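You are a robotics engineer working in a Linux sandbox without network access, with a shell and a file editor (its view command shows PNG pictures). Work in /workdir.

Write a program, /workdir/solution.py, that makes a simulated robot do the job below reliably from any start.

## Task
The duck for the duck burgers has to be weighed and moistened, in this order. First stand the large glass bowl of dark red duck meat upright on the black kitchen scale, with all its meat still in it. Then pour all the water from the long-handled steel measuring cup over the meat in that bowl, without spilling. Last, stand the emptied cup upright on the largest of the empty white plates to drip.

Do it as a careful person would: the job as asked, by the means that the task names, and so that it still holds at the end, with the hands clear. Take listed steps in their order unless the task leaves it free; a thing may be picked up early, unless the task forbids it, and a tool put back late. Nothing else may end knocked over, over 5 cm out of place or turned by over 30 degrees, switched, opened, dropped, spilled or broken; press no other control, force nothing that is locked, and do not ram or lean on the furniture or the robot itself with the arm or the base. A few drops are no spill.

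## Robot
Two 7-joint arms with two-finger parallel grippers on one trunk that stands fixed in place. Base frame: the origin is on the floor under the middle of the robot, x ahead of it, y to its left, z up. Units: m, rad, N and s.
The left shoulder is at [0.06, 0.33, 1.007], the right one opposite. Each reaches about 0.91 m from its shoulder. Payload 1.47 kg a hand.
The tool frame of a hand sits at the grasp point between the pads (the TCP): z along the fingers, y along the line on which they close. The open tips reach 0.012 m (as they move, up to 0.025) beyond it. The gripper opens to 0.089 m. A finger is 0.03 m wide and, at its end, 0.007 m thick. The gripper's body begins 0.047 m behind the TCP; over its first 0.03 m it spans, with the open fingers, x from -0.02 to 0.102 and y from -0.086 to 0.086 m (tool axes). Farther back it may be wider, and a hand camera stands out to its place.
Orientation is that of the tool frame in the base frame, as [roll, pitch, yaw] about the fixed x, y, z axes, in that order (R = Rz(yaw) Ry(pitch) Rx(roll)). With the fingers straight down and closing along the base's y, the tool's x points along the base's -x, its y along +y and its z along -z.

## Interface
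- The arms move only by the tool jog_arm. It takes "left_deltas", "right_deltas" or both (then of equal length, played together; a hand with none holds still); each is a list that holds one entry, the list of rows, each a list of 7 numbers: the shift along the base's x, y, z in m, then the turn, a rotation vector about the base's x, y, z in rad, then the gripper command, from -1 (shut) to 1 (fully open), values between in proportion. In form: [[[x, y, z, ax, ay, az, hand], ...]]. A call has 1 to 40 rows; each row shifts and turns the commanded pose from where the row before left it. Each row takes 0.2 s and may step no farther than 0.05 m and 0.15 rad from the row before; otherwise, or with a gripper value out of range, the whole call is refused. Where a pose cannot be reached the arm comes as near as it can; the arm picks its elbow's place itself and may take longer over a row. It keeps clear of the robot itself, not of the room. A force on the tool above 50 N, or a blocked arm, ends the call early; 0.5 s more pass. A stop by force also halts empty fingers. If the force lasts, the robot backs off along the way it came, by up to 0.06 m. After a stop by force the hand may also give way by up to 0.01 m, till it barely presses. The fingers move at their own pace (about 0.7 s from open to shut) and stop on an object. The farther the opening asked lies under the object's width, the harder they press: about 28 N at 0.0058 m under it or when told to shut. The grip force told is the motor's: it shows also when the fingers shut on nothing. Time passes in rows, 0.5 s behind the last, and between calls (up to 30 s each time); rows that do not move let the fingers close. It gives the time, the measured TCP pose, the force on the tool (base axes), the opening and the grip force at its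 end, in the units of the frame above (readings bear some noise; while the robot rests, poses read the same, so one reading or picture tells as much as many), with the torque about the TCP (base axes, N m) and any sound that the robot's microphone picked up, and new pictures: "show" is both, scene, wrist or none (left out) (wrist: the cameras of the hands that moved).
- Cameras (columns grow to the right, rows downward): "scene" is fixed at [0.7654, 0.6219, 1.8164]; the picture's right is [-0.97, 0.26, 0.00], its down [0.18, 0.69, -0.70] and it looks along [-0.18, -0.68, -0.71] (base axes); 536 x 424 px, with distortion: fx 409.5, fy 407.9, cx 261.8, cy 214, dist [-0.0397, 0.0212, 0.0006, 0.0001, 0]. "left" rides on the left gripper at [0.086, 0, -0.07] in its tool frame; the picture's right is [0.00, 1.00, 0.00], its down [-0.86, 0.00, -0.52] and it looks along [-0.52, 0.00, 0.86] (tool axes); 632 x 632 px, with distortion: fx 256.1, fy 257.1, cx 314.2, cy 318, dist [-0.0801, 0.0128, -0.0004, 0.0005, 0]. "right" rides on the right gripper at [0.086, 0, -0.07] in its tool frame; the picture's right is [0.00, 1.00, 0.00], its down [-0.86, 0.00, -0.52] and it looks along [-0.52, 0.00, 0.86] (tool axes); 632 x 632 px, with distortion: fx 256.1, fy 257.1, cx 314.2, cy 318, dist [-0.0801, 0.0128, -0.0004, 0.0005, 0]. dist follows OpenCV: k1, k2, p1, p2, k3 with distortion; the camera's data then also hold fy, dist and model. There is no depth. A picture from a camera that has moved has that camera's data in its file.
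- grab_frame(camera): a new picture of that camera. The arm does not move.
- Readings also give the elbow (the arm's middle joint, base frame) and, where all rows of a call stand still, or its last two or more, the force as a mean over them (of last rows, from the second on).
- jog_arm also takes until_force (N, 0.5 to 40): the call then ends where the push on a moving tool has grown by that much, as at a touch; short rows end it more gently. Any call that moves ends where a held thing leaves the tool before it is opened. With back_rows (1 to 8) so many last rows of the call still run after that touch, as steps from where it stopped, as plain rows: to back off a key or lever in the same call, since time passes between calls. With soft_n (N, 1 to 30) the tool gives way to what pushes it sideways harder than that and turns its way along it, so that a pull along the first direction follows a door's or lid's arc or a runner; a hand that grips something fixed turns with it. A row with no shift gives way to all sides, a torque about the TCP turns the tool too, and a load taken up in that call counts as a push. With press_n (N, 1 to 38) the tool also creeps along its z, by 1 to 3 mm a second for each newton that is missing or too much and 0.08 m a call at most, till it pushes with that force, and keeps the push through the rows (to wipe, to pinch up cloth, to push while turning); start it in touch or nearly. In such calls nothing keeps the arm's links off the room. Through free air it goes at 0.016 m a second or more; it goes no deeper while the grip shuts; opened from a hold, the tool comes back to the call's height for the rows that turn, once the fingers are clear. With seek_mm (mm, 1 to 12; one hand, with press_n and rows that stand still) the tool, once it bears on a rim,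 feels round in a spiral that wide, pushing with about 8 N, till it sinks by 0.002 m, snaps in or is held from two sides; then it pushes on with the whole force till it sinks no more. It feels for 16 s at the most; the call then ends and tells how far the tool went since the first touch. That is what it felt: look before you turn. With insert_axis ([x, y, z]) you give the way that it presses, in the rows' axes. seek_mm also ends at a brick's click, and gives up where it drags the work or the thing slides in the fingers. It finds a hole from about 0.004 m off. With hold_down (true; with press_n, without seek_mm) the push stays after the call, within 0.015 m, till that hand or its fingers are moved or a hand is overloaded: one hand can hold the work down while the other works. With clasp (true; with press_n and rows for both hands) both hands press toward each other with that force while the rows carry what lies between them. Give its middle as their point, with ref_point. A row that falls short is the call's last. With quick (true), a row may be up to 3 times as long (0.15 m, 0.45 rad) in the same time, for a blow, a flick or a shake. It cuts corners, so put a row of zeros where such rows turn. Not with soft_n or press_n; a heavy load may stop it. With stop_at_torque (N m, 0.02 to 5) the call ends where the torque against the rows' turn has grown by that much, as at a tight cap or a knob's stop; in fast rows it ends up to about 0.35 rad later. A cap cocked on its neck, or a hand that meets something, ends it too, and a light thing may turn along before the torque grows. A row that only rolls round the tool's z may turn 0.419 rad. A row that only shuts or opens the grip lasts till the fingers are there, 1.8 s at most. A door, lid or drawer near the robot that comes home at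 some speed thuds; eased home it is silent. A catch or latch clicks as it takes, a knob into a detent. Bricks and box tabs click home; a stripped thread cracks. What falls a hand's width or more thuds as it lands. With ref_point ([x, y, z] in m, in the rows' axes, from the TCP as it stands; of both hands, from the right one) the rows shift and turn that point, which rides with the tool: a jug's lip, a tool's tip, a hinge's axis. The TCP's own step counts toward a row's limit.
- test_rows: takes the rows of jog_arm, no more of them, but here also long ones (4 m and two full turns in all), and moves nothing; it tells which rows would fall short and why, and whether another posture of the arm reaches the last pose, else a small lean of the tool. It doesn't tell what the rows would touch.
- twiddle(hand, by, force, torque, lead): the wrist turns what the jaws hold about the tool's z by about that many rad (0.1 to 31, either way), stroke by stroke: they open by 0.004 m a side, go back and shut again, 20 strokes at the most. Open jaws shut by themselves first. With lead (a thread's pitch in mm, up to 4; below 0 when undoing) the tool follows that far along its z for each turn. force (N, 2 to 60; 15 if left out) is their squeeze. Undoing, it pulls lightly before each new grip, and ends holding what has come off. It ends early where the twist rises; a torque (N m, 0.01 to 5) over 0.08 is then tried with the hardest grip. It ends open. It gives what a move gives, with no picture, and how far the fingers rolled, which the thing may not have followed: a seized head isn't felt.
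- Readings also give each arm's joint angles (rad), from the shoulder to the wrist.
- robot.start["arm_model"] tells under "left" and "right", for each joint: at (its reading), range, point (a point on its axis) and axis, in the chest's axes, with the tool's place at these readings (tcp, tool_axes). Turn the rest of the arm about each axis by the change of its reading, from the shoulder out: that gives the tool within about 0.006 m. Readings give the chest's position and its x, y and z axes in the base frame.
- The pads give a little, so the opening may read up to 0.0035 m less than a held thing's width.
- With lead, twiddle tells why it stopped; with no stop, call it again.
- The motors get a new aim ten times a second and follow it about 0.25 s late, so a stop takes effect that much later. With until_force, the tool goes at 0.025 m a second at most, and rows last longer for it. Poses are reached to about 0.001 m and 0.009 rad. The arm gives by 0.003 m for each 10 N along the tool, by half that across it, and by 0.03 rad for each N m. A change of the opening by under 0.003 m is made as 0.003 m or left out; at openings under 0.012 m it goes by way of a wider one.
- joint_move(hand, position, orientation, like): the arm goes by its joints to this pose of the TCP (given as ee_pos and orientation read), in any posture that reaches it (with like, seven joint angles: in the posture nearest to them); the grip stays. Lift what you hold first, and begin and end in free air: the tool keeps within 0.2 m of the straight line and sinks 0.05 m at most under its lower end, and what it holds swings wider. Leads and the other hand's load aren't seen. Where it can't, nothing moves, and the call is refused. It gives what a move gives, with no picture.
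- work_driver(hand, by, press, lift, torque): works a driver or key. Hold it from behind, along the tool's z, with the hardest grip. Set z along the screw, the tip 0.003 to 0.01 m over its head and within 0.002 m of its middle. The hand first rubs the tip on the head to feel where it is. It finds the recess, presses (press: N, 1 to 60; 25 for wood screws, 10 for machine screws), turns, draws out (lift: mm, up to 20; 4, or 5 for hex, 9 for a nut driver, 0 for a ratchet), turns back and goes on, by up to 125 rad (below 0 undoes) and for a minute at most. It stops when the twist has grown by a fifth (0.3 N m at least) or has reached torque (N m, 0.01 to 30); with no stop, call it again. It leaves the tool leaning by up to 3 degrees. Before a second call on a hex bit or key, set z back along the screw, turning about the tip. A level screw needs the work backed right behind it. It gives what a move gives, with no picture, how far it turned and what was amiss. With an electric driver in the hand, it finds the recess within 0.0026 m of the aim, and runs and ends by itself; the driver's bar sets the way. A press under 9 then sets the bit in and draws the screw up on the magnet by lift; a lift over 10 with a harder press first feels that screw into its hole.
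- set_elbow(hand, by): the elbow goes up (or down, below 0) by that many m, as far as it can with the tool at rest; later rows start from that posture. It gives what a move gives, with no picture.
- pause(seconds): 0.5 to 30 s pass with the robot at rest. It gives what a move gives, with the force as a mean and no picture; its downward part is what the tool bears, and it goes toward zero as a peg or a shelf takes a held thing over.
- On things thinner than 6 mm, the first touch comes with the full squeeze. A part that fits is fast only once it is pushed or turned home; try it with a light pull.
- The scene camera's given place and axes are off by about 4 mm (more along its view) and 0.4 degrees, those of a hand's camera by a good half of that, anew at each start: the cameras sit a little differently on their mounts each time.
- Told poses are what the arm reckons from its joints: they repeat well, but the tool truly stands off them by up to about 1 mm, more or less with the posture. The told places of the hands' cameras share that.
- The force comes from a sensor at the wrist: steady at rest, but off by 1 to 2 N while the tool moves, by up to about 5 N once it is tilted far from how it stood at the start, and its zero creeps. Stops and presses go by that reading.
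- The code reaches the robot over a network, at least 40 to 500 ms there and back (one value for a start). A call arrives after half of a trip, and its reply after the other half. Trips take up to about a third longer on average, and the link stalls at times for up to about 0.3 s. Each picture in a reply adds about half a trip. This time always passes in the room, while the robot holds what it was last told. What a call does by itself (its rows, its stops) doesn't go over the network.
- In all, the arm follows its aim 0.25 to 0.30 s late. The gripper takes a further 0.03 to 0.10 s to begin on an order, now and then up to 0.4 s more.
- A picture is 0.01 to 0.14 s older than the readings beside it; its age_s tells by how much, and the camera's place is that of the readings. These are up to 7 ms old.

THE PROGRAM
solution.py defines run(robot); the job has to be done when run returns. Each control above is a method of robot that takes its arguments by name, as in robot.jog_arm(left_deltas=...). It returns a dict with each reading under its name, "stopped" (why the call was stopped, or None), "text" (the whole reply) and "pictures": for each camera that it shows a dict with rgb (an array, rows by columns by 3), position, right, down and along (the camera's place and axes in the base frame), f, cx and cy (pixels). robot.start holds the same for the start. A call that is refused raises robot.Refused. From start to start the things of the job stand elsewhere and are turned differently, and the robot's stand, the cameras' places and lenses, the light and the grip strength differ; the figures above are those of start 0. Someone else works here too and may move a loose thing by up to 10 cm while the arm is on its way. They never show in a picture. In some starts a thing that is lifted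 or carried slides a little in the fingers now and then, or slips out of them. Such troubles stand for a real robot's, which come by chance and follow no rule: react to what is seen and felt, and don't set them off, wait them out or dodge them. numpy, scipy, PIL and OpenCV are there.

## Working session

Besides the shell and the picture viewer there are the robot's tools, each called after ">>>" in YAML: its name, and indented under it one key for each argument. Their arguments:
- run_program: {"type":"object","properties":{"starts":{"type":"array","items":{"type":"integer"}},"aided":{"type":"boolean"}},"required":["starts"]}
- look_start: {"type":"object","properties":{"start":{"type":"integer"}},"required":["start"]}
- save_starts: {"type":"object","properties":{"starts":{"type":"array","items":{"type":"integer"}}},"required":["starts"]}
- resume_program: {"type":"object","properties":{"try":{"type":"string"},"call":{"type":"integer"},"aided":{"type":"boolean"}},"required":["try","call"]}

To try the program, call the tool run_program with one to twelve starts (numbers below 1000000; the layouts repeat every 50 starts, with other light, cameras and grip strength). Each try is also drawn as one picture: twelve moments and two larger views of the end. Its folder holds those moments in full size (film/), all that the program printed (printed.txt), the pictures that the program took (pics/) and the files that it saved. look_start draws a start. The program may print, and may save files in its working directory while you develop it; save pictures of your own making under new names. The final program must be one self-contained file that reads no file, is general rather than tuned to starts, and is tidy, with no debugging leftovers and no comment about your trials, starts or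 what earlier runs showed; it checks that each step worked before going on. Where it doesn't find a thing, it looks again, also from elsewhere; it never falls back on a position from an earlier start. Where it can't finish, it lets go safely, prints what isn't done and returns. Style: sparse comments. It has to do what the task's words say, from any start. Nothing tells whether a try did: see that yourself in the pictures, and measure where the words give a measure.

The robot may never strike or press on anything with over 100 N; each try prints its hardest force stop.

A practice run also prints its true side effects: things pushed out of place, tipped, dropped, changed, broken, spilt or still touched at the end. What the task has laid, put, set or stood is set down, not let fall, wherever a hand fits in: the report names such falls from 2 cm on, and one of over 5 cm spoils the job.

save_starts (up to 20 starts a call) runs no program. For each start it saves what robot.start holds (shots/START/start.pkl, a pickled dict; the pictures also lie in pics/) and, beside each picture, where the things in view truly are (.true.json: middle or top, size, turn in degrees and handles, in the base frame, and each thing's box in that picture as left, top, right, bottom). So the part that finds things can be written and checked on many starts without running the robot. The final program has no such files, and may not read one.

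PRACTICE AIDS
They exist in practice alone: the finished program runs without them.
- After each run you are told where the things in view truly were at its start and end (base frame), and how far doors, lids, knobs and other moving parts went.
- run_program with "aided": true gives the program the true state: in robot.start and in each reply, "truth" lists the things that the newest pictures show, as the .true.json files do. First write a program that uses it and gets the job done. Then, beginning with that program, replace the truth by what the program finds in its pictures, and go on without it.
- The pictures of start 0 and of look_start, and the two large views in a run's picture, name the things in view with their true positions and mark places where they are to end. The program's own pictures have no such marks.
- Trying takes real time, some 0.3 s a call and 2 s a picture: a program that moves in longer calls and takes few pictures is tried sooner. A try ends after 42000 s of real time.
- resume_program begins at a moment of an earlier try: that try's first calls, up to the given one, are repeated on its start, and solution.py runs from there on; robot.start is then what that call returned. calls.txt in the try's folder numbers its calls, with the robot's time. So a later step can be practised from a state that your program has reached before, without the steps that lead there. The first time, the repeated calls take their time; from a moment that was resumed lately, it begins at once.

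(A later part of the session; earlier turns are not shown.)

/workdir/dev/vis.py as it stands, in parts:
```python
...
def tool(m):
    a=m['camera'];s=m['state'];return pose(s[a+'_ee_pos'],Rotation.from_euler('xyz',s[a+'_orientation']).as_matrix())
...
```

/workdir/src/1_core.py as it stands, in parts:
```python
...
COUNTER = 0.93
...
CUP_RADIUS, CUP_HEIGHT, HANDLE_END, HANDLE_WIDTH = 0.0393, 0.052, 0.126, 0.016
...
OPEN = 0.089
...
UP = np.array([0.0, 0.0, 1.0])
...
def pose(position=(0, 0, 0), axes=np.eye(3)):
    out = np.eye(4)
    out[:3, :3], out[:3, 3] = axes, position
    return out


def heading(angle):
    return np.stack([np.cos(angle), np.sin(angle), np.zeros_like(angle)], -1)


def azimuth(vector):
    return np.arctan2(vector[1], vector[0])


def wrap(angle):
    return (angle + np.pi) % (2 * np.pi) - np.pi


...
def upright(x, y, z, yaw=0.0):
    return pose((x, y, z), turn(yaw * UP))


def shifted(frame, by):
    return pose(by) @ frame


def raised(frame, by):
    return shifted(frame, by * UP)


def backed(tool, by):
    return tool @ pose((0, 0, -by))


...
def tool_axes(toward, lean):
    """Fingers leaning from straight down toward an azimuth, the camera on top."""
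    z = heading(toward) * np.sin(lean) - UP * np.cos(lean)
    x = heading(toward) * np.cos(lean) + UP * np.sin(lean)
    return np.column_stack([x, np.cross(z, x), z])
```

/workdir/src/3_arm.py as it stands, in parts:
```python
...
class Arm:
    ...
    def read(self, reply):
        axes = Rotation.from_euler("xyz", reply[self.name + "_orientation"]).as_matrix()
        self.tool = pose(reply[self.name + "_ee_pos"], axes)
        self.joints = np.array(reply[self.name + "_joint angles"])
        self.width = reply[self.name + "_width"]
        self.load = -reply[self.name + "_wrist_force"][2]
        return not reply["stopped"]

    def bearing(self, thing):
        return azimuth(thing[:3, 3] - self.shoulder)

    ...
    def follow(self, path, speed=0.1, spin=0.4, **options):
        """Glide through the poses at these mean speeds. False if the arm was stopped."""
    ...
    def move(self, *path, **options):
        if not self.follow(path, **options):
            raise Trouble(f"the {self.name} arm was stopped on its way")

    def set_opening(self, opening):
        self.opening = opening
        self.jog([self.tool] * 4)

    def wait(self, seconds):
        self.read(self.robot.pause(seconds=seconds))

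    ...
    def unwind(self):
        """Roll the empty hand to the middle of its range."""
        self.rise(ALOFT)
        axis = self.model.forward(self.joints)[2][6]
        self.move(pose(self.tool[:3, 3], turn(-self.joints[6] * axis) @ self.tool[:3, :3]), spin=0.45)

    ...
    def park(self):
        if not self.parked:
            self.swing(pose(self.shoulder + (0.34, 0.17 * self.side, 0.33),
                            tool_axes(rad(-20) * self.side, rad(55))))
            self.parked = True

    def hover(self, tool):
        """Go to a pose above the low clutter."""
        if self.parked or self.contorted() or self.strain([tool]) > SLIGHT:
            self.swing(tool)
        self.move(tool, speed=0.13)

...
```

View /workdir/runs/018_start49/film.png

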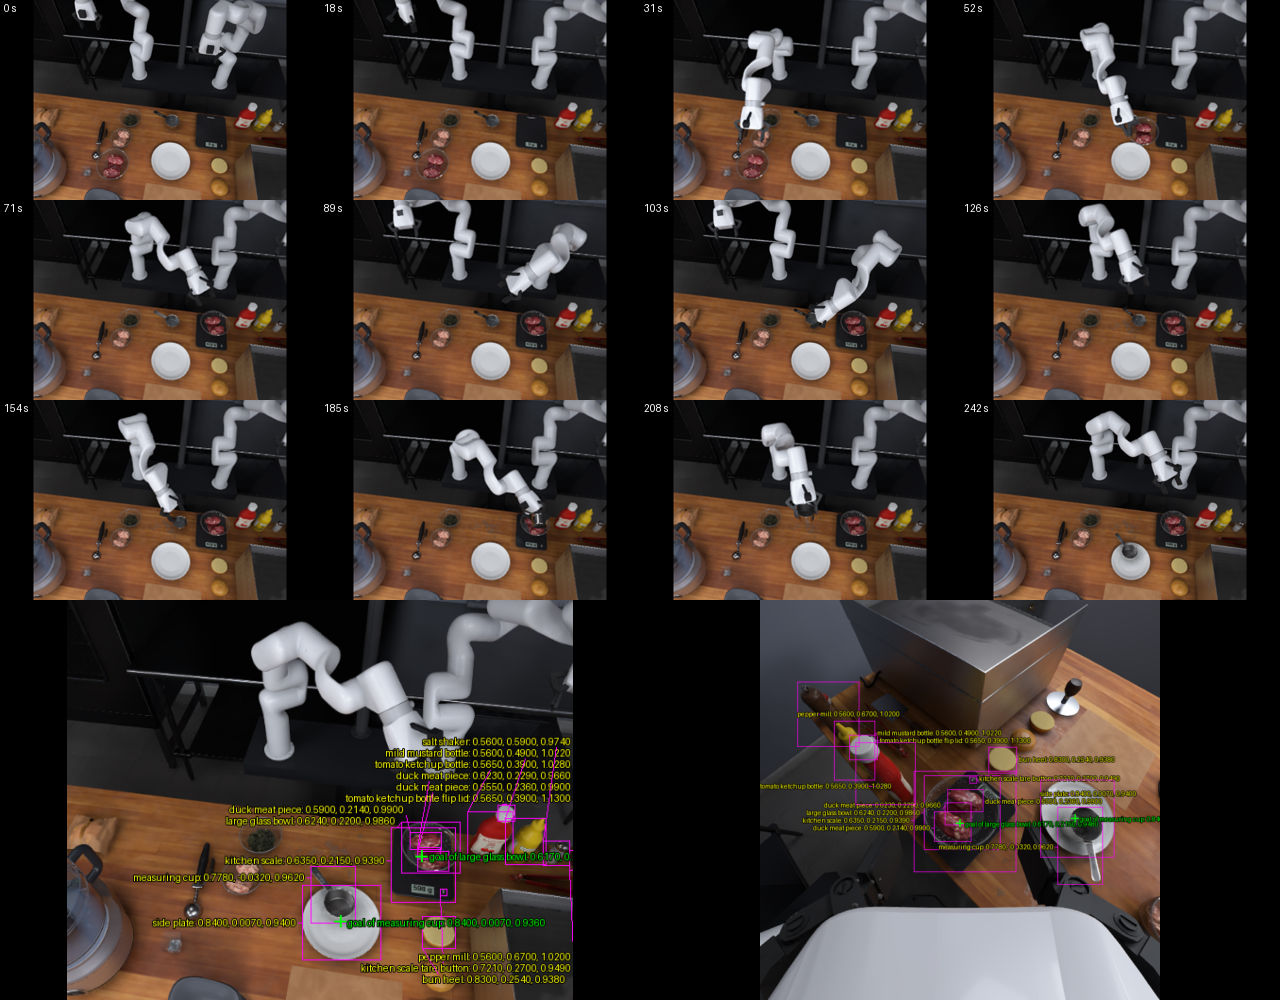

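```bash
cd /workdir && grep -v "^  pic\|^  test" runs/018_start49/printed.txt | sed 's/ q\[[^]]*\] e[0-9.]*//' | awk '/^  185.5/{p=1} p' | cut -c1-200 | head -40
cat > dev/exp_slip.py <<'E'

MODE='under'
def run(robot):
    T={}
    class Spy:
        start=robot.start;Refused=robot.Refused
        def __getattr__(s,m):
            def call(**k):
                r=getattr(robot,m)(**k)
                for t in r.get('truth',[]): T[t['name']]=t
                return r
            return call
    rb=Spy();arms=[Arm(rb,'right'),Arm(rb,'left')]
    for a in arms: a.unwind();a.park()
    def cup():
        rb.grab_frame(camera='scene')
        t=T['measuring cup'];y=rad(t['yaw']);return upright(*(np.array(t['centre'])-.0435*heading(y)-.026*UP),y)
    def show(tag,arm):
        c=cup();print(tag,'w',arm.width,'z%.3f'%(c[2,3]-COUNTER),'rel',((c[:3,3]-arm.tool[:3,3])*1000).round(),'tilt',T['measuring cup'].get('tilt'),'yaw',T['measuring cup']['yaw'])
    for k in range(4):
        c=cup();y=azimuth(c[:3,0])
        hs,lean,depth,short={'under':((90,-90),75,.021,.002),'deep':((13,-13,39,-39,167,-167,142,-142),10,.036,0),'now':((13,-13,39,-39,167,-167),43,.014,0)}[MODE]
        _,arm,az=min(((abs(wrap(y-rad(h)-.5*a.bearing(c))),a,y-rad(h)) for a in arms for h in hs),key=lambda o:o[0])
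        for a in arms:
            if a is not arm: a.park()
        g=pose(c[:3,3]+(CUP_HEIGHT-depth)*UP-short*heading(az),tool_axes(az,rad(lean)))
        print('cycle',k,arm.name,round(np.degrees(wrap(az))))
        arm.opening=OPEN
        arm.hover(raised(backed(g,.06),.08));arm.move(backed(g,.06))
        if not arm.follow([g],speed=.03,until_force=6): show('touch',arm);return
        arm.set_opening(.06);show('shut',arm)
        for tag,p in (('lift',raised(g,.02)),('rise',raised(g,.13)),('side',shifted(g,np.array([0,.13,.13]))),('back',raised(g,.13)),('down',raised(g,.03))):
            ok=arm.follow([p],speed=.03 if tag=='lift' else .07);show(tag,arm)
            if not ok: print('OUT');arm.wait(1);break
        else: arm.follow([raised(g,-.004)],speed=.02,until_force=4)
        arm.set_opening(OPEN);arm.move(backed(arm.tool,.06));arm.move(raised(arm.tool,.08))
    print(' '*2000)
E
cat src/1_core.py src/3_arm.py dev/exp_slip.py > solution.py
```

```text
  185.5 jog_a r p[0.646 0.228 1.096] w0.0792 g28.0 f[-0.2 -0.5 -1.5] |cup[0.667 0.191 1.119] t79 in[-44, 6, -20]
  inhand cup 3mm 2deg
  190.3 jog_a r p[0.626 0.228 1.111] w0.0792 g27.8 f[-0.1 -0.7 -1.4] |cup[0.635 0.191 1.141] t108 in[-43, 6, -21]
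  inhand cup 3mm 1deg
  193.3 pause r p[0.626 0.228 1.111] w0.0792 g28.1 f[0.0 -0.8 -1.3] |cup[0.635 0.191 1.142] t108 in[-44, 6, -21]
  196.9 jog_a r p[0.66 0.218 1.084] w0.0784 g27.7 f[0.0 0.0 -0.8] |cup[0.676 0.172 1.092] t48 in[-45, 2, -20]
  inhand cup 6mm 1deg
  201.5 jog_a r p[0.638 0.19 1.103] w0.0773 g27.9 f[-0.3 -0.2 -1.0] |cup[0.605 0.159 1.086] t6 in[-44, -1, -18]
  inhand cup 6mm 3deg
  see plate 1.00 [0.845, 0.01, 0.932] yaw0 err[5, 3]
  204.5 jog_a r p[0.607 0.163 1.231] w0.0773 g27.8 f[0.0 -0.4 -1.3] |cup[0.574 0.132 1.213] t6 in[-45, -1, -18]
  207.3 jog_a r p[0.738 -0.04 1.229] w0.0773 g27.9 f[-0.1 -0.1 -0.8] |cup[0.696 -0.057 1.212] t6 in[-45, -1, -18]
  208.1 joint r p[0.738 -0.04 1.23] w0.0773 g28.1 f[0.0 -0.2 -0.8]
  210.9 jog_a r p[0.802 -0.011 1.09] w0.0773 g28.2 f[0.1 -0.5 -0.8] |cup[0.76 -0.029 1.073] t6 in[-45, 0, -18]
  inhand cup 10mm 6deg
NOTE slid
  see plate 0.98 [0.845, 0.007, 0.931] yaw0 err[5, 0]
RETRY advance the plate is out of this hand's reach
  213.2 pause r p[0.802 -0.011 1.09] w0.0773 g27.6 f[0.0 -0.4 -0.7]
  214.7 jog_a r p[0.792 -0.015 1.118] w0.0773 g28.0 f[-0.1 -0.5 -1.3] |cup[0.75 -0.032 1.101] t6 in[-45, -1, -18]
  216.9 jog_a r p[0.791 -0.016 1.118] w0.0773 g27.7 f[-0.2 -0.3 -0.8] |cup[0.759 -0.05 1.103] t3 in[-45, -1, -18]
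  223.1 jog_a r p[0.792 -0.016 1.038] w0.0773 g27.5 f[0.2 -0.4 -0.8] |cup[0.759 -0.049 1.024] t3 in[-45, -1, -19]
  227.3 jog_a r p[0.791 -0.016 0.986] w0.0773 g27.9 f[0.4 0.2 0.2] |cup[0.759 -0.05 0.972] t3 in[-45, -1, -18] STOP stopped in row 18 (right hand): the force on the tool changed by as much as was aske
  228.8 jog_a r p[0.791 -0.016 0.986] w0.0888 g0.1 f[-0.1 -0.3 0.1] |cup[0.778 -0.032 0.962] t0
  231.4 jog_a r p[0.766 -0.045 1.063] w0.0888 g0.1 f[0.6 -0.3 -0.6]
  233.4 jog_a r p[0.757 -0.03 1.109] w0.0888 g0.0 f[0.0 -0.5 -0.6]
  see plate 0.88 [0.846, 0.007, 0.931] yaw0 err[6, 0]
  235.2 jog_a r p[0.704 -0.054 1.109] w0.0888 g0.1 f[0.2 -0.5 -0.1]
  see cup 0.97 [0.816, -0.002, 0.932] yaw-136 err[6, 0]
  see cup 0.97 [0.816, -0.002, 0.932] yaw-136 err[6, 0]
  239.1 jog_a r p[0.559 0.162 1.128] w0.0888 g0.1 f[0.3 -0.4 -0.6]
  see bowl 0.91 [0.629, 0.221, 0.947] yaw0 err[5, 1]
  meat 918
  see cup 1.03 [0.819, -0.004, 0.932] yaw-137 err[9, -1]
  242.1 jog_a r p[0.559 0.161 1.23] w0.0888 g0.1 f[0.0 -0.5 -0.7]
Note: the cup slipped out of the fingers and may have spilt.
The bowl is on the scale, the water is poured and the cup is on the plate.
                                                                                                                                                                                                        
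```

>>> run_program:
  starts: [49,15,8,35]
  aided: true

```text
start 49: the program ran to its end; ended at 164 s after 103 calls; force stops 0; side effects: spilled 80 ml or g; measuring cup was dropped, not set down; something was spilt; picture: runs/019_start49/film.png
truly, at the start (base frame, m): large glass bowl middle [0.92, -0.269, 0.968], turned 90.0 degrees; kitchen scale pan top [0.617, 0.215, 0.948], turned 90.0 degrees; measuring cup middle [0.604, -0.048, 0.956], turned -113.0 degrees; side plate top [0.84, 0.007, 0.936], turned -95.0 degrees; tomato ketchup bottle flip lid middle [0.565, 0.39, 1.13], turned to -0.0 degrees (shut 0.0, open 150.0); tomato ketchup bottle middle [0.565, 0.39, 1.028], turned 90.0 degrees; kitchen scale middle [0.635, 0.215, 0.939], turned 90.0 degrees
truly, at the end (base frame, m): large glass bowl middle [0.92, -0.269, 0.968], turned 90.0 degrees; kitchen scale pan top [0.617, 0.215, 0.948], turned 90.0 degrees; measuring cup middle [0.353, 0.194, 0.355], turned 13.0 degrees; side plate top [0.84, 0.007, 0.936], turned -95.0 degrees; kitchen scale middle [0.635, 0.215, 0.939], turned 90.0 degrees; glass herb bowl middle [0.635, -0.25, 0.958], turned 90.0 degrees; side plate middle [0.84, 0.007, 0.94], turned -95.0 degrees; kitchen scale tare button middle [0.721, 0.27, 0.949], slid to -0.0 (shut 0.0, open 0.002); duck fat piece middle [0.742, -0.263, 0.967]; tomato ketchup bottle middle [0.565, 0.39, 1.028], turned 90.0 degrees; tomato ketchup bottle flip lid middle [0.565, 0.39, 1.13], turned to -0.0 degrees (shut 0.0, open 150.0); small glass bowl middle [0.768, -0.27, 0.956], turned 90.0 degrees; duck fat piece middle [0.767, -0.268, 0.947]; bun heel middle [0.83, 0.254, 0.938]; duck fat piece middle [0.794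, -0.276, 0.962]
truly, parts that move: tomato ketchup bottle flip lid turns from 0 (shut) to 150 (open) degrees: -0 at the start, -0 to -0 on the way, -0 at the end; kitchen scale tare button slides from 0 (shut) to 2 (open) mm: -0 at the start, -0 to -0 on the way, -0 at the end; scoop thumb lever turns from 0 (shut) to 12 (open) degrees: -0 at the start, -0 to -0 on the way, -0 at the end
0
back w 0.0781 z0.136 rel [  6.  -4. -26.] tilt 4 yaw -124.0
down w 0.0781 z0.033 rel [  5.  -4. -27.] tilt 4 yaw -124.0
cycle 3 left -43
shut w 0.0776 z0.005 rel [  6.  -5. -26.] tilt 4 yaw -124.0
lift w 0.0776 z0.024 rel [  5.  -5. -27.] tilt 3 yaw -124.0
rise w 0.0776 z0.135 rel [  6.  -5. -26.] tilt 3 yaw -125.0
side w 0.0776 z0.134 rel [  6.  -4. -26.] tilt 4 yaw -125.0
back w 0.0776 z0.135 rel [  6.  -4. -26.] tilt 4 yaw -124.0
down w 0.0776 z0.034 rel [  6.  -4. -27.] tilt 4 yaw -124.0

start 15: the program ran to its end; ended at 179 s after 110 calls; force stops 0; side effects: spilled 14 ml or g; something was spilt; picture: runs/019_start15/film.png
truly, at the start (base frame, m): large glass bowl middle [0.92, -0.269, 0.968], turned 90.0 degrees; kitchen scale pan top [0.617, 0.215, 0.948], turned 90.0 degrees; measuring cup middle [0.613, -0.025, 0.956], turned -134.0 degrees; side plate top [0.843, -0.012, 0.936], turned 5.0 degrees; tomato ketchup bottle flip lid middle [0.565, 0.39, 1.13], turned to -0.0 degrees (shut 0.0, open 150.0); tomato ketchup bottle middle [0.565, 0.39, 1.028], turned 90.0 degrees; kitchen scale middle [0.635, 0.215, 0.939], turned 90.0 degrees; mild mustard bottle middle [0.56, 0.49, 1.022], turned 90.0 degrees
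truly, at the end (base frame, m): large glass bowl middle [0.92, -0.269, 0.968], turned 90.0 degrees; kitchen scale pan top [0.617, 0.215, 0.948], turned 90.0 degrees; measuring cup middle [0.551, -0.057, 0.956], turned -157.0 degrees; side plate top [0.843, -0.012, 0.936], turned 5.0 degrees; kitchen scale middle [0.635, 0.215, 0.939], turned 90.0 degrees; side plate middle [0.843, -0.012, 0.94], turned 5.0 degrees; glass herb bowl middle [0.652, -0.27, 0.958], turned 94.0 degrees; kitchen scale tare button middle [0.721, 0.27, 0.949], slid to -0.0 (shut 0.0, open 0.002); duck fat piece middle [0.742, -0.262, 0.967]; small glass bowl middle [0.768, -0.27, 0.956], turned 90.0 degrees; duck fat piece middle [0.767, -0.268, 0.947]; bun heel middle [0.83, 0.255, 0.938]; tomato ketchup bottle middle [0.565, 0.39, 1.028], turned 90.0 degrees; tomato ketchup bottle flip lid middle [0.565, 0.39, 1.13], turned to -0.0 degrees (shut 0.0, open 150.0); duck fat piece middle [0.794, -0.276, 0.962]; duck meat piece middle [0.886, -0.268, 0.973]
truly, parts that move: tomato ketchup bottle flip lid turns from 0 (shut) to 150 (open) degrees: -0 at the start, -0 to -0 on the way, -0 at the end; kitchen scale tare button slides from 0 (shut) to 2 (open) mm: -0 at the start, -0 to -0 on the way, -0 at the end; scoop thumb lever turns from 0 (shut) to 12 (open) degrees: -0 at the start, -0 to -0 on the way, -0 at the end
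0
back w 0.0785 z0.136 rel [  0.  -6. -25.] tilt 4 yaw -158.0
down w 0.0785 z0.035 rel [  1.  -7. -25.] tilt 5 yaw -158.0
cycle 3 left -69
shut w 0.0785 z0.006 rel [  1.  -6. -25.] tilt 5 yaw -157.0
lift w 0.0785 z0.026 rel [  0.  -5. -25.] tilt 5 yaw -157.0
rise w 0.0785 z0.136 rel [  0.  -5. -25.] tilt 5 yaw -157.0
side w 0.0785 z0.135 rel [  1.  -6. -25.] tilt 5 yaw -157.0
back w 0.0785 z0.136 rel [  0.  -6. -26.] tilt 5 yaw -157.0
down w 0.0785 z0.036 rel [ -0.  -6. -25.] tilt 5 yaw -157.0

start 8: the program ran to its end; ended at 162 s after 104 calls; force stops 0; side effects: none; picture: runs/019_start8/film.png
truly, at the start (base frame, m): large glass bowl middle [0.941, -0.257, 0.968], turned -92.0 degrees; kitchen scale pan top [0.617, 0.215, 0.948], turned 90.0 degrees; measuring cup middle [0.572, -0.006, 0.956], turned -104.0 degrees; side plate top [0.85, 0.06, 0.936], turned 90.0 degrees; tomato ketchup bottle flip lid middle [0.565, 0.39, 1.13], turned to -0.0 degrees (shut 0.0, open 150.0); half burger wrapper middle [0.686, -0.729, 0.947], its own corners [[0.684, -0.714, 0.934], [0.694, -0.717, 0.936], [0.698, -0.761, 0.93], [0.692, -0.763, 0.93]], 39% lying open
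truly, at the end (base frame, m): large glass bowl middle [0.941, -0.257, 0.968], turned -92.0 degrees; kitchen scale pan top [0.617, 0.215, 0.948], turned 90.0 degrees; measuring cup middle [0.555, -0.021, 0.956], turned -104.0 degrees; side plate top [0.85, 0.06, 0.936], turned 90.0 degrees; kitchen scale middle [0.635, 0.215, 0.939], turned 90.0 degrees; glass herb bowl middle [0.635, -0.25, 0.958], turned 90.0 degrees; kitchen scale tare button middle [0.721, 0.27, 0.949], slid to -0.0 (shut 0.0, open 0.002); side plate middle [0.85, 0.06, 0.94], turned 90.0 degrees; tomato ketchup bottle middle [0.565, 0.39, 1.028], turned 90.0 degrees; tomato ketchup bottle flip lid middle [0.565, 0.39, 1.13], turned to -0.0 degrees (shut 0.0, open 150.0); duck fat piece middle [0.742, -0.263, 0.967]; bun heel middle [0.83, 0.254, 0.938]; small glass bowl middle [0.768, -0.27, 0.956], turned 90.0 degrees; duck fat piece middle [0.767, -0.268, 0.947]; duck fat piece middle [0.794, -0.276, 0.962]
truly, parts that move: tomato ketchup bottle flip lid turns from 0 (shut) to 150 (open) degrees: -0 at the start, -0 to -0 on the way, -0 at the end; kitchen scale tare button slides from 0 (shut) to 2 (open) mm: -0 at the start, -0 to -0 on the way, -0 at the end
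w -96.0
back w 0.0781 z0.136 rel [  5.  -1. -26.] tilt 4 yaw -96.0
down w 0.0781 z0.035 rel [  4.  -2. -26.] tilt 4 yaw -96.0
cycle 3 left -4
shut w 0.0781 z0.005 rel [  5.  -1. -26.] tilt 4 yaw -91.0
lift w 0.0781 z0.025 rel [  4.  -1. -26.] tilt 4 yaw -91.0
rise w 0.079 z0.133 rel [  0.  -1. -28.] tilt 16 yaw -90.0
side w 0.0787 z0.133 rel [  0.  -2. -28.] tilt 16 yaw -90.0
back w 0.0787 z0.133 rel [  0.  -2. -28.] tilt 16 yaw -90.0
down w 0.0781 z0.033 rel [  1.  -1. -28.] tilt 14 yaw -89.0

start 35: the program ran to its end; ended at 176 s after 103 calls; force stops 0; side effects: spilled 33 ml or g; something was spilt; picture: runs/019_start35/film.png
truly, at the start (base frame, m): large glass bowl middle [0.92, -0.319, 0.968], turned 90.0 degrees; kitchen scale pan top [0.617, 0.165, 0.948], turned 90.0 degrees; measuring cup middle [0.662, -0.073, 0.956], turned 115.0 degrees; side plate top [0.85, 0.01, 0.936], turned 90.0 degrees; tomato ketchup bottle flip lid middle [0.565, 0.34, 1.13], turned to -0.0 degrees (shut 0.0, open 150.0)
truly, at the end (base frame, m): large glass bowl middle [0.92, -0.319, 0.968], turned 90.0 degrees; kitchen scale pan top [0.617, 0.165, 0.948], turned 90.0 degrees; measuring cup middle [0.624, 0.001, 0.956], turned 91.0 degrees; side plate top [0.85, 0.01, 0.936], turned 90.0 degrees; glass herb bowl middle [0.635, -0.3, 0.958], turned 90.0 degrees; kitchen scale middle [0.635, 0.165, 0.939], turned 90.0 degrees; tomato ketchup bottle flip lid middle [0.565, 0.34, 1.13], turned to -0.0 degrees (shut 0.0, open 150.0); duck fat piece middle [0.742, -0.313, 0.967]; side plate middle [0.85, 0.01, 0.94], turned 90.0 degrees; small glass bowl middle [0.768, -0.32, 0.956], turned 90.0 degrees; duck fat piece middle [0.767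, -0.318, 0.947]; duck fat piece middle [0.794, -0.326, 0.962]; kitchen scale tare button middle [0.721, 0.22, 0.949], slid to -0.0 (shut 0.0, open 0.002); mild mustard bottle middle [0.56, 0.44, 1.022], turned 90.0 degrees; pepper mill middle [0.56, 0.62, 1.02], turned 90.0 degrees; tomato ketchup bottle middle [0.565, 0.34, 1.028], turned 90.0 degrees
truly, parts that move: tomato ketchup bottle flip lid turns from 0 (shut) to 150 (open) degrees: -0 at the start, -0 to -0 on the way, -0 at the end; scoop thumb lever turns from 0 (shut) to 12 (open) degrees: -0 at the start, -0 to -0 on the way, -0 at the end; kitchen scale tare button slides from 0 (shut) to 2 (open) mm: -0 at the start, -0 to -0 on the way, -0 at the end
k w 0.0773 z0.134 rel [  3.  -3. -26.] tilt 1 yaw 60.0
down w 0.0773 z0.034 rel [  3.  -2. -27.] tilt 1 yaw 60.0
cycle 3 right -1
shut w 0.0596 z-0.000 rel [ -7.  46. -80.] tilt 0 yaw 91.0
lift w 0.0596 z-0.000 rel [  -6.   47. -101.] tilt 0 yaw 91.0
rise w 0.0596 z-0.000 rel [  -6.   46. -209.] tilt 0 yaw 91.0
side w 0.0596 z-0.000 rel [  -6.  -82. -211.] tilt 0 yaw 91.0
back w 0.0596 z-0.000 rel [  -7.   47. -209.] tilt 0 yaw 91.0
down w 0.0596 z-0.000 rel [  -6.   47. -110.] tilt 0 yaw 91.0
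```

```bash
cd /workdir && for d in runs/019_*; do echo == $d; cut -c1-100 $d/printed.txt; done
```

```text
== runs/019_start15
cycle 0 left -44
shut w 0.0768 z0.004 rel [  7.  -9. -27.] tilt 3 yaw -120.0
lift w 0.0768 z0.024 rel [  8.  -8. -27.] tilt 3 yaw -120.0
rise w 0.0768 z0.134 rel [  7.  -9. -27.] tilt 3 yaw -120.0
side w 0.0768 z0.133 rel [  8.  -9. -28.] tilt 3 yaw -121.0
back w 0.0768 z0.134 rel [  7.  -9. -27.] tilt 3 yaw -120.0
down w 0.0768 z0.033 rel [  7.  -8. -27.] tilt 3 yaw -120.0
cycle 1 right 84
shut w 0.0775 z0.005 rel [  1.   8. -27.] tilt 4 yaw 164.0
lift w 0.0775 z0.024 rel [  1.   8. -27.] tilt 4 yaw 164.0
rise w 0.0775 z0.134 rel [  1.   8. -27.] tilt 4 yaw 165.0
side w 0.0775 z0.134 rel [  0.   8. -27.] tilt 4 yaw 164.0
back w 0.0775 z0.134 rel [  0.   7. -27.] tilt 4 yaw 164.0
down w 0.0775 z0.034 rel [  1.   8. -27.] tilt 4 yaw 164.0
cycle 2 left -70
shut w 0.0785 z0.006 rel [ -0.  -6. -25.] tilt 5 yaw -158.0
lift w 0.0785 z0.025 rel [  1.  -6. -25.] tilt 4 yaw -158.0
rise w 0.0785 z0.136 rel [  1.  -6. -26.] tilt 4 yaw -158.0
side w 0.0785 z0.136 rel [  1.  -6. -25.] tilt 5 yaw -158.0
back w 0.0785 z0.136 rel [  0.  -6. -25.] tilt 4 yaw -158.0
down w 0.0785 z0.035 rel [  1.  -7. -25.] tilt 5 yaw -158.0
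cycle 3 left -69
shut w 0.0785 z0.006 rel [  1.  -6. -25.] tilt 5 yaw -157.0
lift w 0.0785 z0.026 rel [  0.  -5. -25.] tilt 5 yaw -157.0
rise w 0.0785 z0.136 rel [  0.  -5. -25.] tilt 5 yaw -157.0
side w 0.0785 z0.135 rel [  1.  -6. -25.] tilt 5 yaw -157.0
back w 0.0785 z0.136 rel [  0.  -6. -26.] tilt 5 yaw -157.0
down w 0.0785 z0.036 rel [ -0.  -6. -25.] tilt 5 yaw -157.0
                                                                                                    
== runs/019_start35
cycle 0 right 25
shut w 0.0773 z0.004 rel [  8.   3. -27.] tilt 3 yaw 105.0
lift w 0.0773 z0.024 rel [  7.   3. -27.] tilt 3 yaw 105.0
rise w 0.0759 z0.134 rel [  7.   2. -27.] tilt 0 yaw 103.0
side w 0.0753 z0.139 rel [  8.   2. -22.] tilt 4 yaw 103.0
back w 0.0753 z0.139 rel [  8.   2. -22.] tilt 4 yaw 103.0
down w 0.0753 z0.039 rel [  7.   1. -22.] tilt 4 yaw 102.0
cycle 1 right 8
shut w 0.0776 z0.004 rel [  7.   1. -27.] tilt 3 yaw 89.0
lift w 0.0776 z0.024 rel [  7.   1. -27.] tilt 3 yaw 89.0
rise w 0.0776 z0.134 rel [  7.   1. -27.] tilt 3 yaw 89.0
side w 0.0776 z0.135 rel [  7.   0. -26.] tilt 3 yaw 89.0
back w 0.0776 z0.134 rel [  7.   0. -27.] tilt 3 yaw 89.0
down w 0.0776 z0.034 rel [  7.   0. -26.] tilt 3 yaw 89.0
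cycle 2 left -23
shut w 0.0781 z0.005 rel [  4.  -2. -27.] tilt 5 yaw 63.0
lift w 0.0781 z0.024 rel [  5.  -1. -26.] tilt 4 yaw 63.0
rise w 0.0776 z0.134 rel [  4.  -3. -27.] tilt 2 yaw 61.0
side w 0.0773 z0.134 rel [  4.  -2. -27.] tilt 1 yaw 60.0
back w 0.0773 z0.134 rel [  3.  -3. -26.] tilt 1 yaw 60.0
down w 0.0773 z0.034 rel [  3.  -2. -27.] tilt 1 yaw 60.0
cycle 3 right -1
shut w 0.0596 z-0.000 rel [ -7.  46. -80.] tilt 0 yaw 91.0
lift w 0.0596 z-0.000 rel [  -6.   47. -101.] tilt 0 yaw 91.0
rise w 0.0596 z-0.000 rel [  -6.   46. -209.] tilt 0 yaw 91.0
side w 0.0596 z-0.000 rel [  -6.  -82. -211.] tilt 0 yaw 91.0
back w 0.0596 z-0.000 rel [  -7.   47. -209.] tilt 0 yaw 91.0
down w 0.0596 z-0.000 rel [  -6.   47. -110.] tilt 0 yaw 91.0
                                                                                                    
== runs/019_start49
cycle 0 left -23
shut w 0.0781 z0.005 rel [  7.  -3. -26.] tilt 4 yaw -107.0
lift w 0.0781 z0.025 rel [  7.  -2. -26.] tilt 4 yaw -107.0
rise w 0.0781 z0.136 rel [  7.  -2. -26.] tilt 4 yaw -107.0
side w 0.0781 z0.134 rel [  7.  -3. -26.] tilt 4 yaw -107.0
back w 0.0781 z0.135 rel [  7.  -3. -26.] tilt 4 yaw -107.0
down w 0.0781 z0.035 rel [  7.  -3. -26.] tilt 4 yaw -107.0
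cycle 1 left -29
shut w 0.0767 z0.003 rel [ 10.  -5. -28.] tilt 2 yaw -104.0
lift w 0.0767 z0.023 rel [ 10.  -4. -28.] tilt 2 yaw -104.0
rise w 0.0767 z0.133 rel [ 10.  -4. -28.] tilt 2 yaw -104.0
side w 0.0767 z0.132 rel [ 10.  -4. -29.] tilt 2 yaw -104.0
back w 0.0759 z0.135 rel [ 10.  -3. -26.] tilt 2 yaw -106.0
down w 0.0759 z0.034 rel [  9.  -3. -27.] tilt 2 yaw -106.0
cycle 2 left -41
shut w 0.0781 z0.004 rel [  5.  -4. -27.] tilt 3 yaw -124.0
lift w 0.0781 z0.025 rel [  6.  -4. -26.] tilt 4 yaw -124.0
rise w 0.0781 z0.135 rel [  5.  -4. -26.] tilt 4 yaw -124.0
side w 0.0781 z0.134 rel [  5.  -5. -26.] tilt 4 yaw -124.0
back w 0.0781 z0.136 rel [  6.  -4. -26.] tilt 4 yaw -124.0
down w 0.0781 z0.033 rel [  5.  -4. -27.] tilt 4 yaw -124.0
cycle 3 left -43
shut w 0.0776 z0.005 rel [  6.  -5. -26.] tilt 4 yaw -124.0
lift w 0.0776 z0.024 rel [  5.  -5. -27.] tilt 3 yaw -124.0
rise w 0.0776 z0.135 rel [  6.  -5. -26.] tilt 3 yaw -125.0
side w 0.0776 z0.134 rel [  6.  -4. -26.] tilt 4 yaw -125.0
back w 0.0776 z0.135 rel [  6.  -4. -26.] tilt 4 yaw -124.0
down w 0.0776 z0.034 rel [  6.  -4. -27.] tilt 4 yaw -124.0
                                                                                                    
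== runs/019_start8
cycle 0 left -14
shut w 0.0781 z0.005 rel [  6.  -2. -26.] tilt 4 yaw -101.0
lift w 0.0781 z0.026 rel [  6.  -2. -26.] tilt 4 yaw -101.0
rise w 0.0781 z0.135 rel [  6.  -2. -26.] tilt 4 yaw -101.0
side w 0.0781 z0.136 rel [  5.  -2. -25.] tilt 4 yaw -100.0
back w 0.0781 z0.135 rel [  6.  -2. -26.] tilt 4 yaw -101.0
down w 0.0781 z0.035 rel [  6.  -2. -26.] tilt 4 yaw -101.0
cycle 1 left -12
shut w 0.0781 z0.005 rel [  6.  -2. -26.] tilt 4 yaw -98.0
lift w 0.0781 z0.025 rel [  6.  -2. -26.] tilt 4 yaw -98.0
rise w 0.0781 z0.135 rel [  6.  -2. -26.] tilt 3 yaw -98.0
side w 0.0781 z0.135 rel [  5.  -2. -26.] tilt 4 yaw -98.0
back w 0.0781 z0.135 rel [  6.  -2. -26.] tilt 3 yaw -98.0
down w 0.0781 z0.034 rel [  6.  -2. -26.] tilt 4 yaw -98.0
cycle 2 left -9
shut w 0.0781 z0.005 rel [  5.  -1. -26.] tilt 4 yaw -96.0
lift w 0.0781 z0.025 rel [  6.  -1. -26.] tilt 4 yaw -96.0
rise w 0.0781 z0.136 rel [  4.  -2. -26.] tilt 4 yaw -96.0
side w 0.0781 z0.134 rel [  4.  -2. -26.] tilt 3 yaw -96.0
back w 0.0781 z0.136 rel [  5.  -1. -26.] tilt 4 yaw -96.0
down w 0.0781 z0.035 rel [  4.  -2. -26.] tilt 4 yaw -96.0
cycle 3 left -4
shut w 0.0781 z0.005 rel [  5.  -1. -26.] tilt 4 yaw -91.0
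lift w 0.0781 z0.025 rel [  4.  -1. -26.] tilt 4 yaw -91.0
rise w 0.079 z0.133 rel [  0.  -1. -28.] tilt 16 yaw -90.0
side w 0.0787 z0.133 rel [  0.  -2. -28.] tilt 16 yaw -90.0
back w 0.0787 z0.133 rel [  0.  -2. -28.] tilt 16 yaw -90.0
down w 0.0781 z0.033 rel [  1.  -1. -28.] tilt 14 yaw -89.0
                                                                                                    
```

```bash
cd /workdir && sed -i "s/^MODE=.*/MODE='now'/" dev/exp_slip.py && cat src/1_core.py src/3_arm.py dev/exp_slip.py > solution.py
```

```text
(no output)
```

>>> run_program:
  starts: [49,15,8,35]
  aided: true

```text
start 49: the program ran to its end; ended at 142 s after 91 calls; force stops 0; side effects: none; picture: runs/020_start49/film.png
truly, at the start (base frame, m): large glass bowl middle [0.92, -0.269, 0.968], turned 90.0 degrees; kitchen scale pan top [0.617, 0.215, 0.948], turned 90.0 degrees; measuring cup middle [0.604, -0.048, 0.956], turned -113.0 degrees; side plate top [0.84, 0.007, 0.936], turned -95.0 degrees; tomato ketchup bottle flip lid middle [0.565, 0.39, 1.13], turned to -0.0 degrees (shut 0.0, open 150.0); tomato ketchup bottle middle [0.565, 0.39, 1.028], turned 90.0 degrees; kitchen scale middle [0.635, 0.215, 0.939], turned 90.0 degrees
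truly, at the end (base frame, m): large glass bowl middle [0.92, -0.269, 0.968], turned 90.0 degrees; kitchen scale pan top [0.617, 0.215, 0.948], turned 90.0 degrees; measuring cup middle [0.606, -0.048, 0.956], turned -109.0 degrees; side plate top [0.84, 0.007, 0.936], turned -95.0 degrees; glass herb bowl middle [0.635, -0.25, 0.958], turned 90.0 degrees; tomato ketchup bottle flip lid middle [0.565, 0.39, 1.13], turned to -0.0 degrees (shut 0.0, open 150.0); side plate middle [0.84, 0.007, 0.94], turned -95.0 degrees; duck fat piece middle [0.742, -0.263, 0.967]; kitchen scale middle [0.635, 0.215, 0.939], turned 90.0 degrees; small glass bowl middle [0.768, -0.27, 0.956], turned 90.0 degrees; duck fat piece middle [0.767, -0.268, 0.947]; duck fat piece middle [0.794, -0.276, 0.962]; kitchen scale tare button middle [0.721, 0.27, 0.949], slid to -0.0 (shut 0.0, open 0.002); mild mustard bottle middle [0.56, 0.49, 1.022], turned 90.0 degrees; tomato ketchup bottle middle [0.565, 0.39, 1.028], turned 90.0 degrees; duck meat piece middle [0.886, -0.268, 0.973]
truly, parts that move: tomato ketchup bottle flip lid turns from 0 (shut) to 150 (open) degrees: -0 at the start, -0 to -0 on the way, -0 at the end; kitchen scale tare button slides from 0 (shut) to 2 (open) mm: -0 at the start, -0 to -0 on the way, -0 at the end; scoop thumb lever turns from 0 (shut) to 12 (open) degrees: -0 at the start, -0 to -0 on the way, -0 at the end

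back w 0.0792 z0.129 rel [  0.   1. -38.] tilt 0 yaw -109.0
down w 0.0792 z0.030 rel [ -1.   0. -39.] tilt 0 yaw -109.0
cycle 3 right 58
shut w 0.0792 z-0.000 rel [ -0.   0. -38.] tilt 0 yaw -109.0
lift w 0.0792 z0.020 rel [ -1.  -0. -38.] tilt 0 yaw -108.0
rise w 0.0792 z0.130 rel [ -0.  -0. -38.] tilt 0 yaw -109.0
side w 0.0792 z0.129 rel [ -1.  -0. -38.] tilt 0 yaw -109.0
back w 0.0792 z0.130 rel [ -0.   0. -38.] tilt 0 yaw -109.0
down w 0.0792 z0.029 rel [ -0.   0. -39.] tilt 0 yaw -109.0

start 15: the program ran to its end; ended at 142 s after 92 calls; force stops 0; side effects: none; picture: runs/020_start15/film.png
truly, at the start (base frame, m): large glass bowl middle [0.92, -0.269, 0.968], turned 90.0 degrees; kitchen scale pan top [0.617, 0.215, 0.948], turned 90.0 degrees; measuring cup middle [0.613, -0.025, 0.956], turned -134.0 degrees; side plate top [0.843, -0.012, 0.936], turned 5.0 degrees; tomato ketchup bottle flip lid middle [0.565, 0.39, 1.13], turned to -0.0 degrees (shut 0.0, open 150.0); tomato ketchup bottle middle [0.565, 0.39, 1.028], turned 90.0 degrees; kitchen scale middle [0.635, 0.215, 0.939], turned 90.0 degrees; mild mustard bottle middle [0.56, 0.49, 1.022], turned 90.0 degrees
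truly, at the end (base frame, m): large glass bowl middle [0.92, -0.269, 0.968], turned 90.0 degrees; kitchen scale pan top [0.617, 0.215, 0.948], turned 90.0 degrees; measuring cup middle [0.615, -0.024, 0.956], turned -130.0 degrees; side plate top [0.843, -0.012, 0.936], turned 5.0 degrees; glass herb bowl middle [0.635, -0.25, 0.958], turned 90.0 degrees; kitchen scale middle [0.635, 0.215, 0.939], turned 90.0 degrees; side plate middle [0.843, -0.012, 0.94], turned 5.0 degrees; tomato ketchup bottle flip lid middle [0.565, 0.39, 1.13], turned to -0.0 degrees (shut 0.0, open 150.0); duck fat piece middle [0.742, -0.262, 0.967]; small glass bowl middle [0.768, -0.27, 0.956], turned 90.0 degrees; duck fat piece middle [0.767, -0.268, 0.947]; kitchen scale tare button middle [0.721, 0.27, 0.949], slid to -0.0 (shut 0.0, open 0.002); duck fat piece middle [0.794, -0.276, 0.962]; mild mustard bottle middle [0.56, 0.49, 1.022], turned 90.0 degrees; tomato ketchup bottle middle [0.565, 0.39, 1.028], turned 90.0 degrees; bun heel middle [0.83, 0.255, 0.938]
truly, parts that move: tomato ketchup bottle flip lid turns from 0 (shut) to 150 (open) degrees: -0 at the start, -0 to -0 on the way, -0 at the end; kitchen scale tare button slides from 0 (shut) to 2 (open) mm: -0 at the start, -0 to -0 on the way, -0 at the end

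back w 0.0792 z0.130 rel [  0.   0. -38.] tilt 0 yaw -131.0
down w 0.0792 z0.030 rel [  1.   1. -38.] tilt 0 yaw -131.0
cycle 3 right 37
shut w 0.0792 z-0.000 rel [  0.   1. -38.] tilt 0 yaw -130.0
lift w 0.0792 z0.020 rel [  1.   1. -38.] tilt 0 yaw -130.0
rise w 0.0792 z0.130 rel [ -0.   0. -38.] tilt 0 yaw -130.0
side w 0.0792 z0.129 rel [  0.   0. -38.] tilt 0 yaw -130.0
back w 0.0792 z0.130 rel [  0.   0. -38.] tilt 1 yaw -130.0
down w 0.0792 z0.030 rel [  0.   1. -39.] tilt 0 yaw -130.0

start 8: the program crashed; ended at 100 s after 56 calls; force stops 0; side effects: measuring cup tipped; measuring cup on the floor; spilled 79 ml or g; measuring cup was dropped, not set down; something was spilt; picture: runs/020_start8/film.png
truly, at the start (base frame, m): large glass bowl middle [0.941, -0.257, 0.968], turned -92.0 degrees; kitchen scale pan top [0.617, 0.215, 0.948], turned 90.0 degrees; measuring cup middle [0.572, -0.006, 0.956], turned -104.0 degrees; side plate top [0.85, 0.06, 0.936], turned 90.0 degrees; tomato ketchup bottle flip lid middle [0.565, 0.39, 1.13], turned to -0.0 degrees (shut 0.0, open 150.0); half burger wrapper middle [0.686, -0.729, 0.947], its own corners [[0.684, -0.714, 0.934], [0.694, -0.717, 0.936], [0.698, -0.761, 0.93], [0.692, -0.763, 0.93]], 39% lying open
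truly, at the end (base frame, m): large glass bowl middle [0.941, -0.257, 0.968], turned -92.0 degrees; kitchen scale pan top [0.617, 0.215, 0.948], turned 90.0 degrees; measuring cup middle [0.185, 0.599, 0.026], turned -152.0 degrees; side plate top [0.85, 0.06, 0.936], turned 90.0 degrees; tomato ketchup bottle flip lid middle [0.565, 0.39, 1.13], turned to -0.0 degrees (shut 0.0, open 150.0); mild mustard bottle middle [0.56, 0.49, 1.022], turned 90.0 degrees; tomato ketchup bottle middle [0.565, 0.39, 1.028], turned 90.0 degrees; pepper mill middle [0.56, 0.67, 1.02], turned 90.0 degrees; salt shaker middle [0.56, 0.59, 0.974], turned 90.0 degrees
truly, parts that move: tomato ketchup bottle flip lid turns from 0 (shut) to 150 (open) degrees: -0 at the start, -0 to -0 on the way, -0 at the end; kitchen scale tare button slides from 0 (shut) to 2 (open) mm: -0 at the start, -0 to -0 on the way, -0 at the end
cycle 0 right 63
shut w 0.079 z-0.000 rel [ -1.   0. -39.] tilt 0 yaw -104.0
lift w 0.079 z0.019 rel [ -1.   1. -39.] tilt 0 yaw -104.0
rise w 0.0601 z-0.000 rel [ -22.   35. -161.] tilt 0 yaw -85.0
OUT
cycle 1 left -46
shut w 0.079 z-0.000 rel [  1.   1. -38.] tilt 0 yaw -86.0
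lift w 0.079 z0.020 rel [ -1.   0. -38.] tilt 0 yaw -85.0
rise w 0.0601 z-0.903 rel [ -165.    10. -1065.] tilt 10 yaw -178.0
OUT
cycle 2 right 41
Traceback (most recent call last):
  File "solution.py", line 325, in run
    arm.hover(raised(backed(g,.06),.08));arm.move(backed(g,.06))
    ~~~~~~~~~^^^^^^^^^^^^^^^^^^^^^^^^^^^
  File "solution.py", line 288, in hover
    self.move(tool, speed=0.13)
    ~~~~~~~~~^^^^^^^^^^^^^^^^^^
  File "solution.py", line 229, in move
    if not self.follow(path, **options):
           ~~~~~~~~~~~^^^^^^^^^^^^^^^^^
  File "solution.py", line 225, in follow
    raise Trouble(f"the {self.name} arm fell short of its aim")
<run_path>.Trouble: the right arm fell short of its aim

start 35: the program ran to its end; ended at 143 s after 91 calls; force stops 0; side effects: none; picture: runs/020_start35/film.png
truly, at the start (base frame, m): large glass bowl middle [0.92, -0.319, 0.968], turned 90.0 degrees; kitchen scale pan top [0.617, 0.165, 0.948], turned 90.0 degrees; measuring cup middle [0.662, -0.073, 0.956], turned 115.0 degrees; side plate top [0.85, 0.01, 0.936], turned 90.0 degrees; tomato ketchup bottle flip lid middle [0.565, 0.34, 1.13], turned to -0.0 degrees (shut 0.0, open 150.0)
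truly, at the end (base frame, m): large glass bowl middle [0.92, -0.319, 0.968], turned 90.0 degrees; kitchen scale pan top [0.617, 0.165, 0.948], turned 90.0 degrees; measuring cup middle [0.666, -0.071, 0.956], turned 109.0 degrees; side plate top [0.85, 0.01, 0.936], turned 90.0 degrees; side plate middle [0.85, 0.01, 0.94], turned 90.0 degrees; glass herb bowl middle [0.635, -0.3, 0.958], turned 90.0 degrees; duck fat piece middle [0.742, -0.313, 0.967]; kitchen scale middle [0.635, 0.165, 0.939], turned 90.0 degrees; small glass bowl middle [0.768, -0.32, 0.956], turned 90.0 degrees; duck fat piece middle [0.767, -0.318, 0.947]; duck fat piece middle [0.794, -0.326, 0.962]; kitchen scale tare button middle [0.721, 0.22, 0.949], slid to -0.0 (shut 0.0, open 0.002); duck meat piece middle [0.886, -0.318, 0.973]; bun heel middle [0.83, 0.204, 0.938]; scoop thumb lever middle [0.744, -0.418, 0.949], turned to -0.0 degrees (shut 0.0, open 12.0); duck meat piece middle [0.92, -0.318, 0.948]
truly, parts that move: tomato ketchup bottle flip lid turns from 0 (shut) to 150 (open) degrees: -0 at the start, -0 to -0 on the way, -0 at the end; kitchen scale tare button slides from 0 (shut) to 2 (open) mm: -0 at the start, -0 to -0 on the way, -0 at the end; scoop thumb lever turns from 0 (shut) to 12 (open) degrees: -0 at the start, -0 to -0 on the way, -0 at the end
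aw 109.0
back w 0.0792 z0.125 rel [ -0.   1. -42.] tilt 3 yaw 110.0
down w 0.0792 z0.026 rel [ -0.   1. -42.] tilt 3 yaw 110.0
cycle 3 left -57
shut w 0.0792 z-0.000 rel [ -0.   0. -38.] tilt 0 yaw 110.0
lift w 0.0792 z0.020 rel [  0.   1. -38.] tilt 0 yaw 110.0
rise w 0.0792 z0.131 rel [ -0.  -0. -38.] tilt 1 yaw 110.0
side w 0.0792 z0.129 rel [ -0.   1. -38.] tilt 0 yaw 110.0
back w 0.0792 z0.129 rel [ -0.  -0. -38.] tilt 1 yaw 109.0
down w 0.0792 z0.031 rel [ -0.   0. -38.] tilt 1 yaw 109.0
```

```bash
cd /workdir && cat > dev/expsum.py <<'E'
import sys,re,numpy as np
for d in sys.argv[1:]:
    print('==',d,end='');last=None
    for l in open(d+'/printed.txt'):
        l=l.strip()
        m=re.match(r'(\w+) w (\S+) z(\S+) rel \[(.*)\] tilt (\S+) yaw (\S+)',l)
        if not m:
            if l: print(('\n' if l.startswith('cycle') else ' ')+l[:150],end='')
            continue
        v=np.array(m.group(4).split()+[m.group(5).replace('None','0')],float)
        if m.group(1)=='shut' or last is None or abs(v-last).max()>2: print(f' | {m.group(1)} w{m.group(2)} {v.astype(int).tolist()}',end='')
        last=v
    print()
E
python3 dev/expsum.py runs/020_*
```

```text
== runs/020_start15
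cycle 0 right 33 | shut w0.0792 [0, 0, -38, 0] | rise w0.0792 [-1, 0, -41, 2]
cycle 1 right 35 | shut w0.0792 [-1, 0, -39, 0]
cycle 2 right 36 | shut w0.0792 [0, 1, -39, 0]
cycle 3 right 37 | shut w0.0792 [0, 1, -38, 0]
== runs/020_start35
cycle 0 left -52 | shut w0.0792 [-1, -1, -39, 0] | side w0.0792 [0, 0, -42, 3]
cycle 1 left -60 | shut w0.0792 [0, 0, -39, 0] | back w0.0792 [0, 0, -42, 4]
cycle 2 left -62 | shut w0.0792 [0, 0, -39, 0] | side w0.0792 [0, 0, -42, 3]
cycle 3 left -57 | shut w0.0792 [0, 0, -38, 0]
== runs/020_start49
cycle 0 right 54 | shut w0.0792 [0, 1, -39, 0]
cycle 1 right 54 | shut w0.0792 [0, 0, -38, 0] | rise w0.0792 [-1, -1, -42, 3]
cycle 2 right 57 | shut w0.0792 [0, 1, -39, 0]
cycle 3 right 58 | shut w0.0792 [0, 0, -38, 0]
== runs/020_start8
cycle 0 right 63 | shut w0.079 [-1, 0, -39, 0] | rise w0.0601 [-22, 35, -161, 0] OUT
cycle 1 left -46 | shut w0.079 [1, 1, -38, 0] | rise w0.0601 [-165, 10, -1065, 10] OUT
```

```bash
cd /workdir && python3 - <<'E'
s=open('dev/exp_slip.py').read()
head=s[:s.index('    for k in range(4):')]
open('dev/exp_geo.py','w').write(head+'''
    print(robot.start['arm_model']['left']['range'])
    arm=arms[1]
    c=cup();y=azimuth(c[:3,0]);az=y+rad(90);print(T['measuring cup'])
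    for lean in (66,75,80):
        c=cup()
        g=pose(c[:3,3]+.03*UP-.07*heading(az+rad(0))+.14*heading(az+rad(0))*0,tool_axes(az,rad(lean)))
        g=pose(c[:3,3]+.023*UP-.005*heading(az),tool_axes(az,rad(lean)))
        arm.hover(raised(backed(g,.07),.08));arm.move(backed(g,.07));rb.grab_frame(camera='left')
        print(lean,arm.follow([g],speed=.03,until_force=6));show('in',arm);rb.grab_frame(camera='left')
        print(arm.follow([raised(g,-.012)],speed=.004,until_force=3),'floor',arm.tool[2,3]-COUNTER,arm.load,arm.joints)
        r=rb.pause(seconds=.5);print(r['left_wrist_force'],r['left_ft_torque'])
        arm.move(g);arm.set_opening(.084);show('narrow',arm)
        for k in range(1,5):
            arm.move(raised(g,.002*k));show('up %.4f'%(arm.tool[2,3]-COUNTER),arm)
        arm.move(g);arm.set_opening(OPEN);arm.move(backed(g,.07));show('out',arm)
    print(' '*2000)
''')
E
cat src/1_core.py src/3_arm.py dev/exp_geo.py > solution.py
```

```text
(no output)
```

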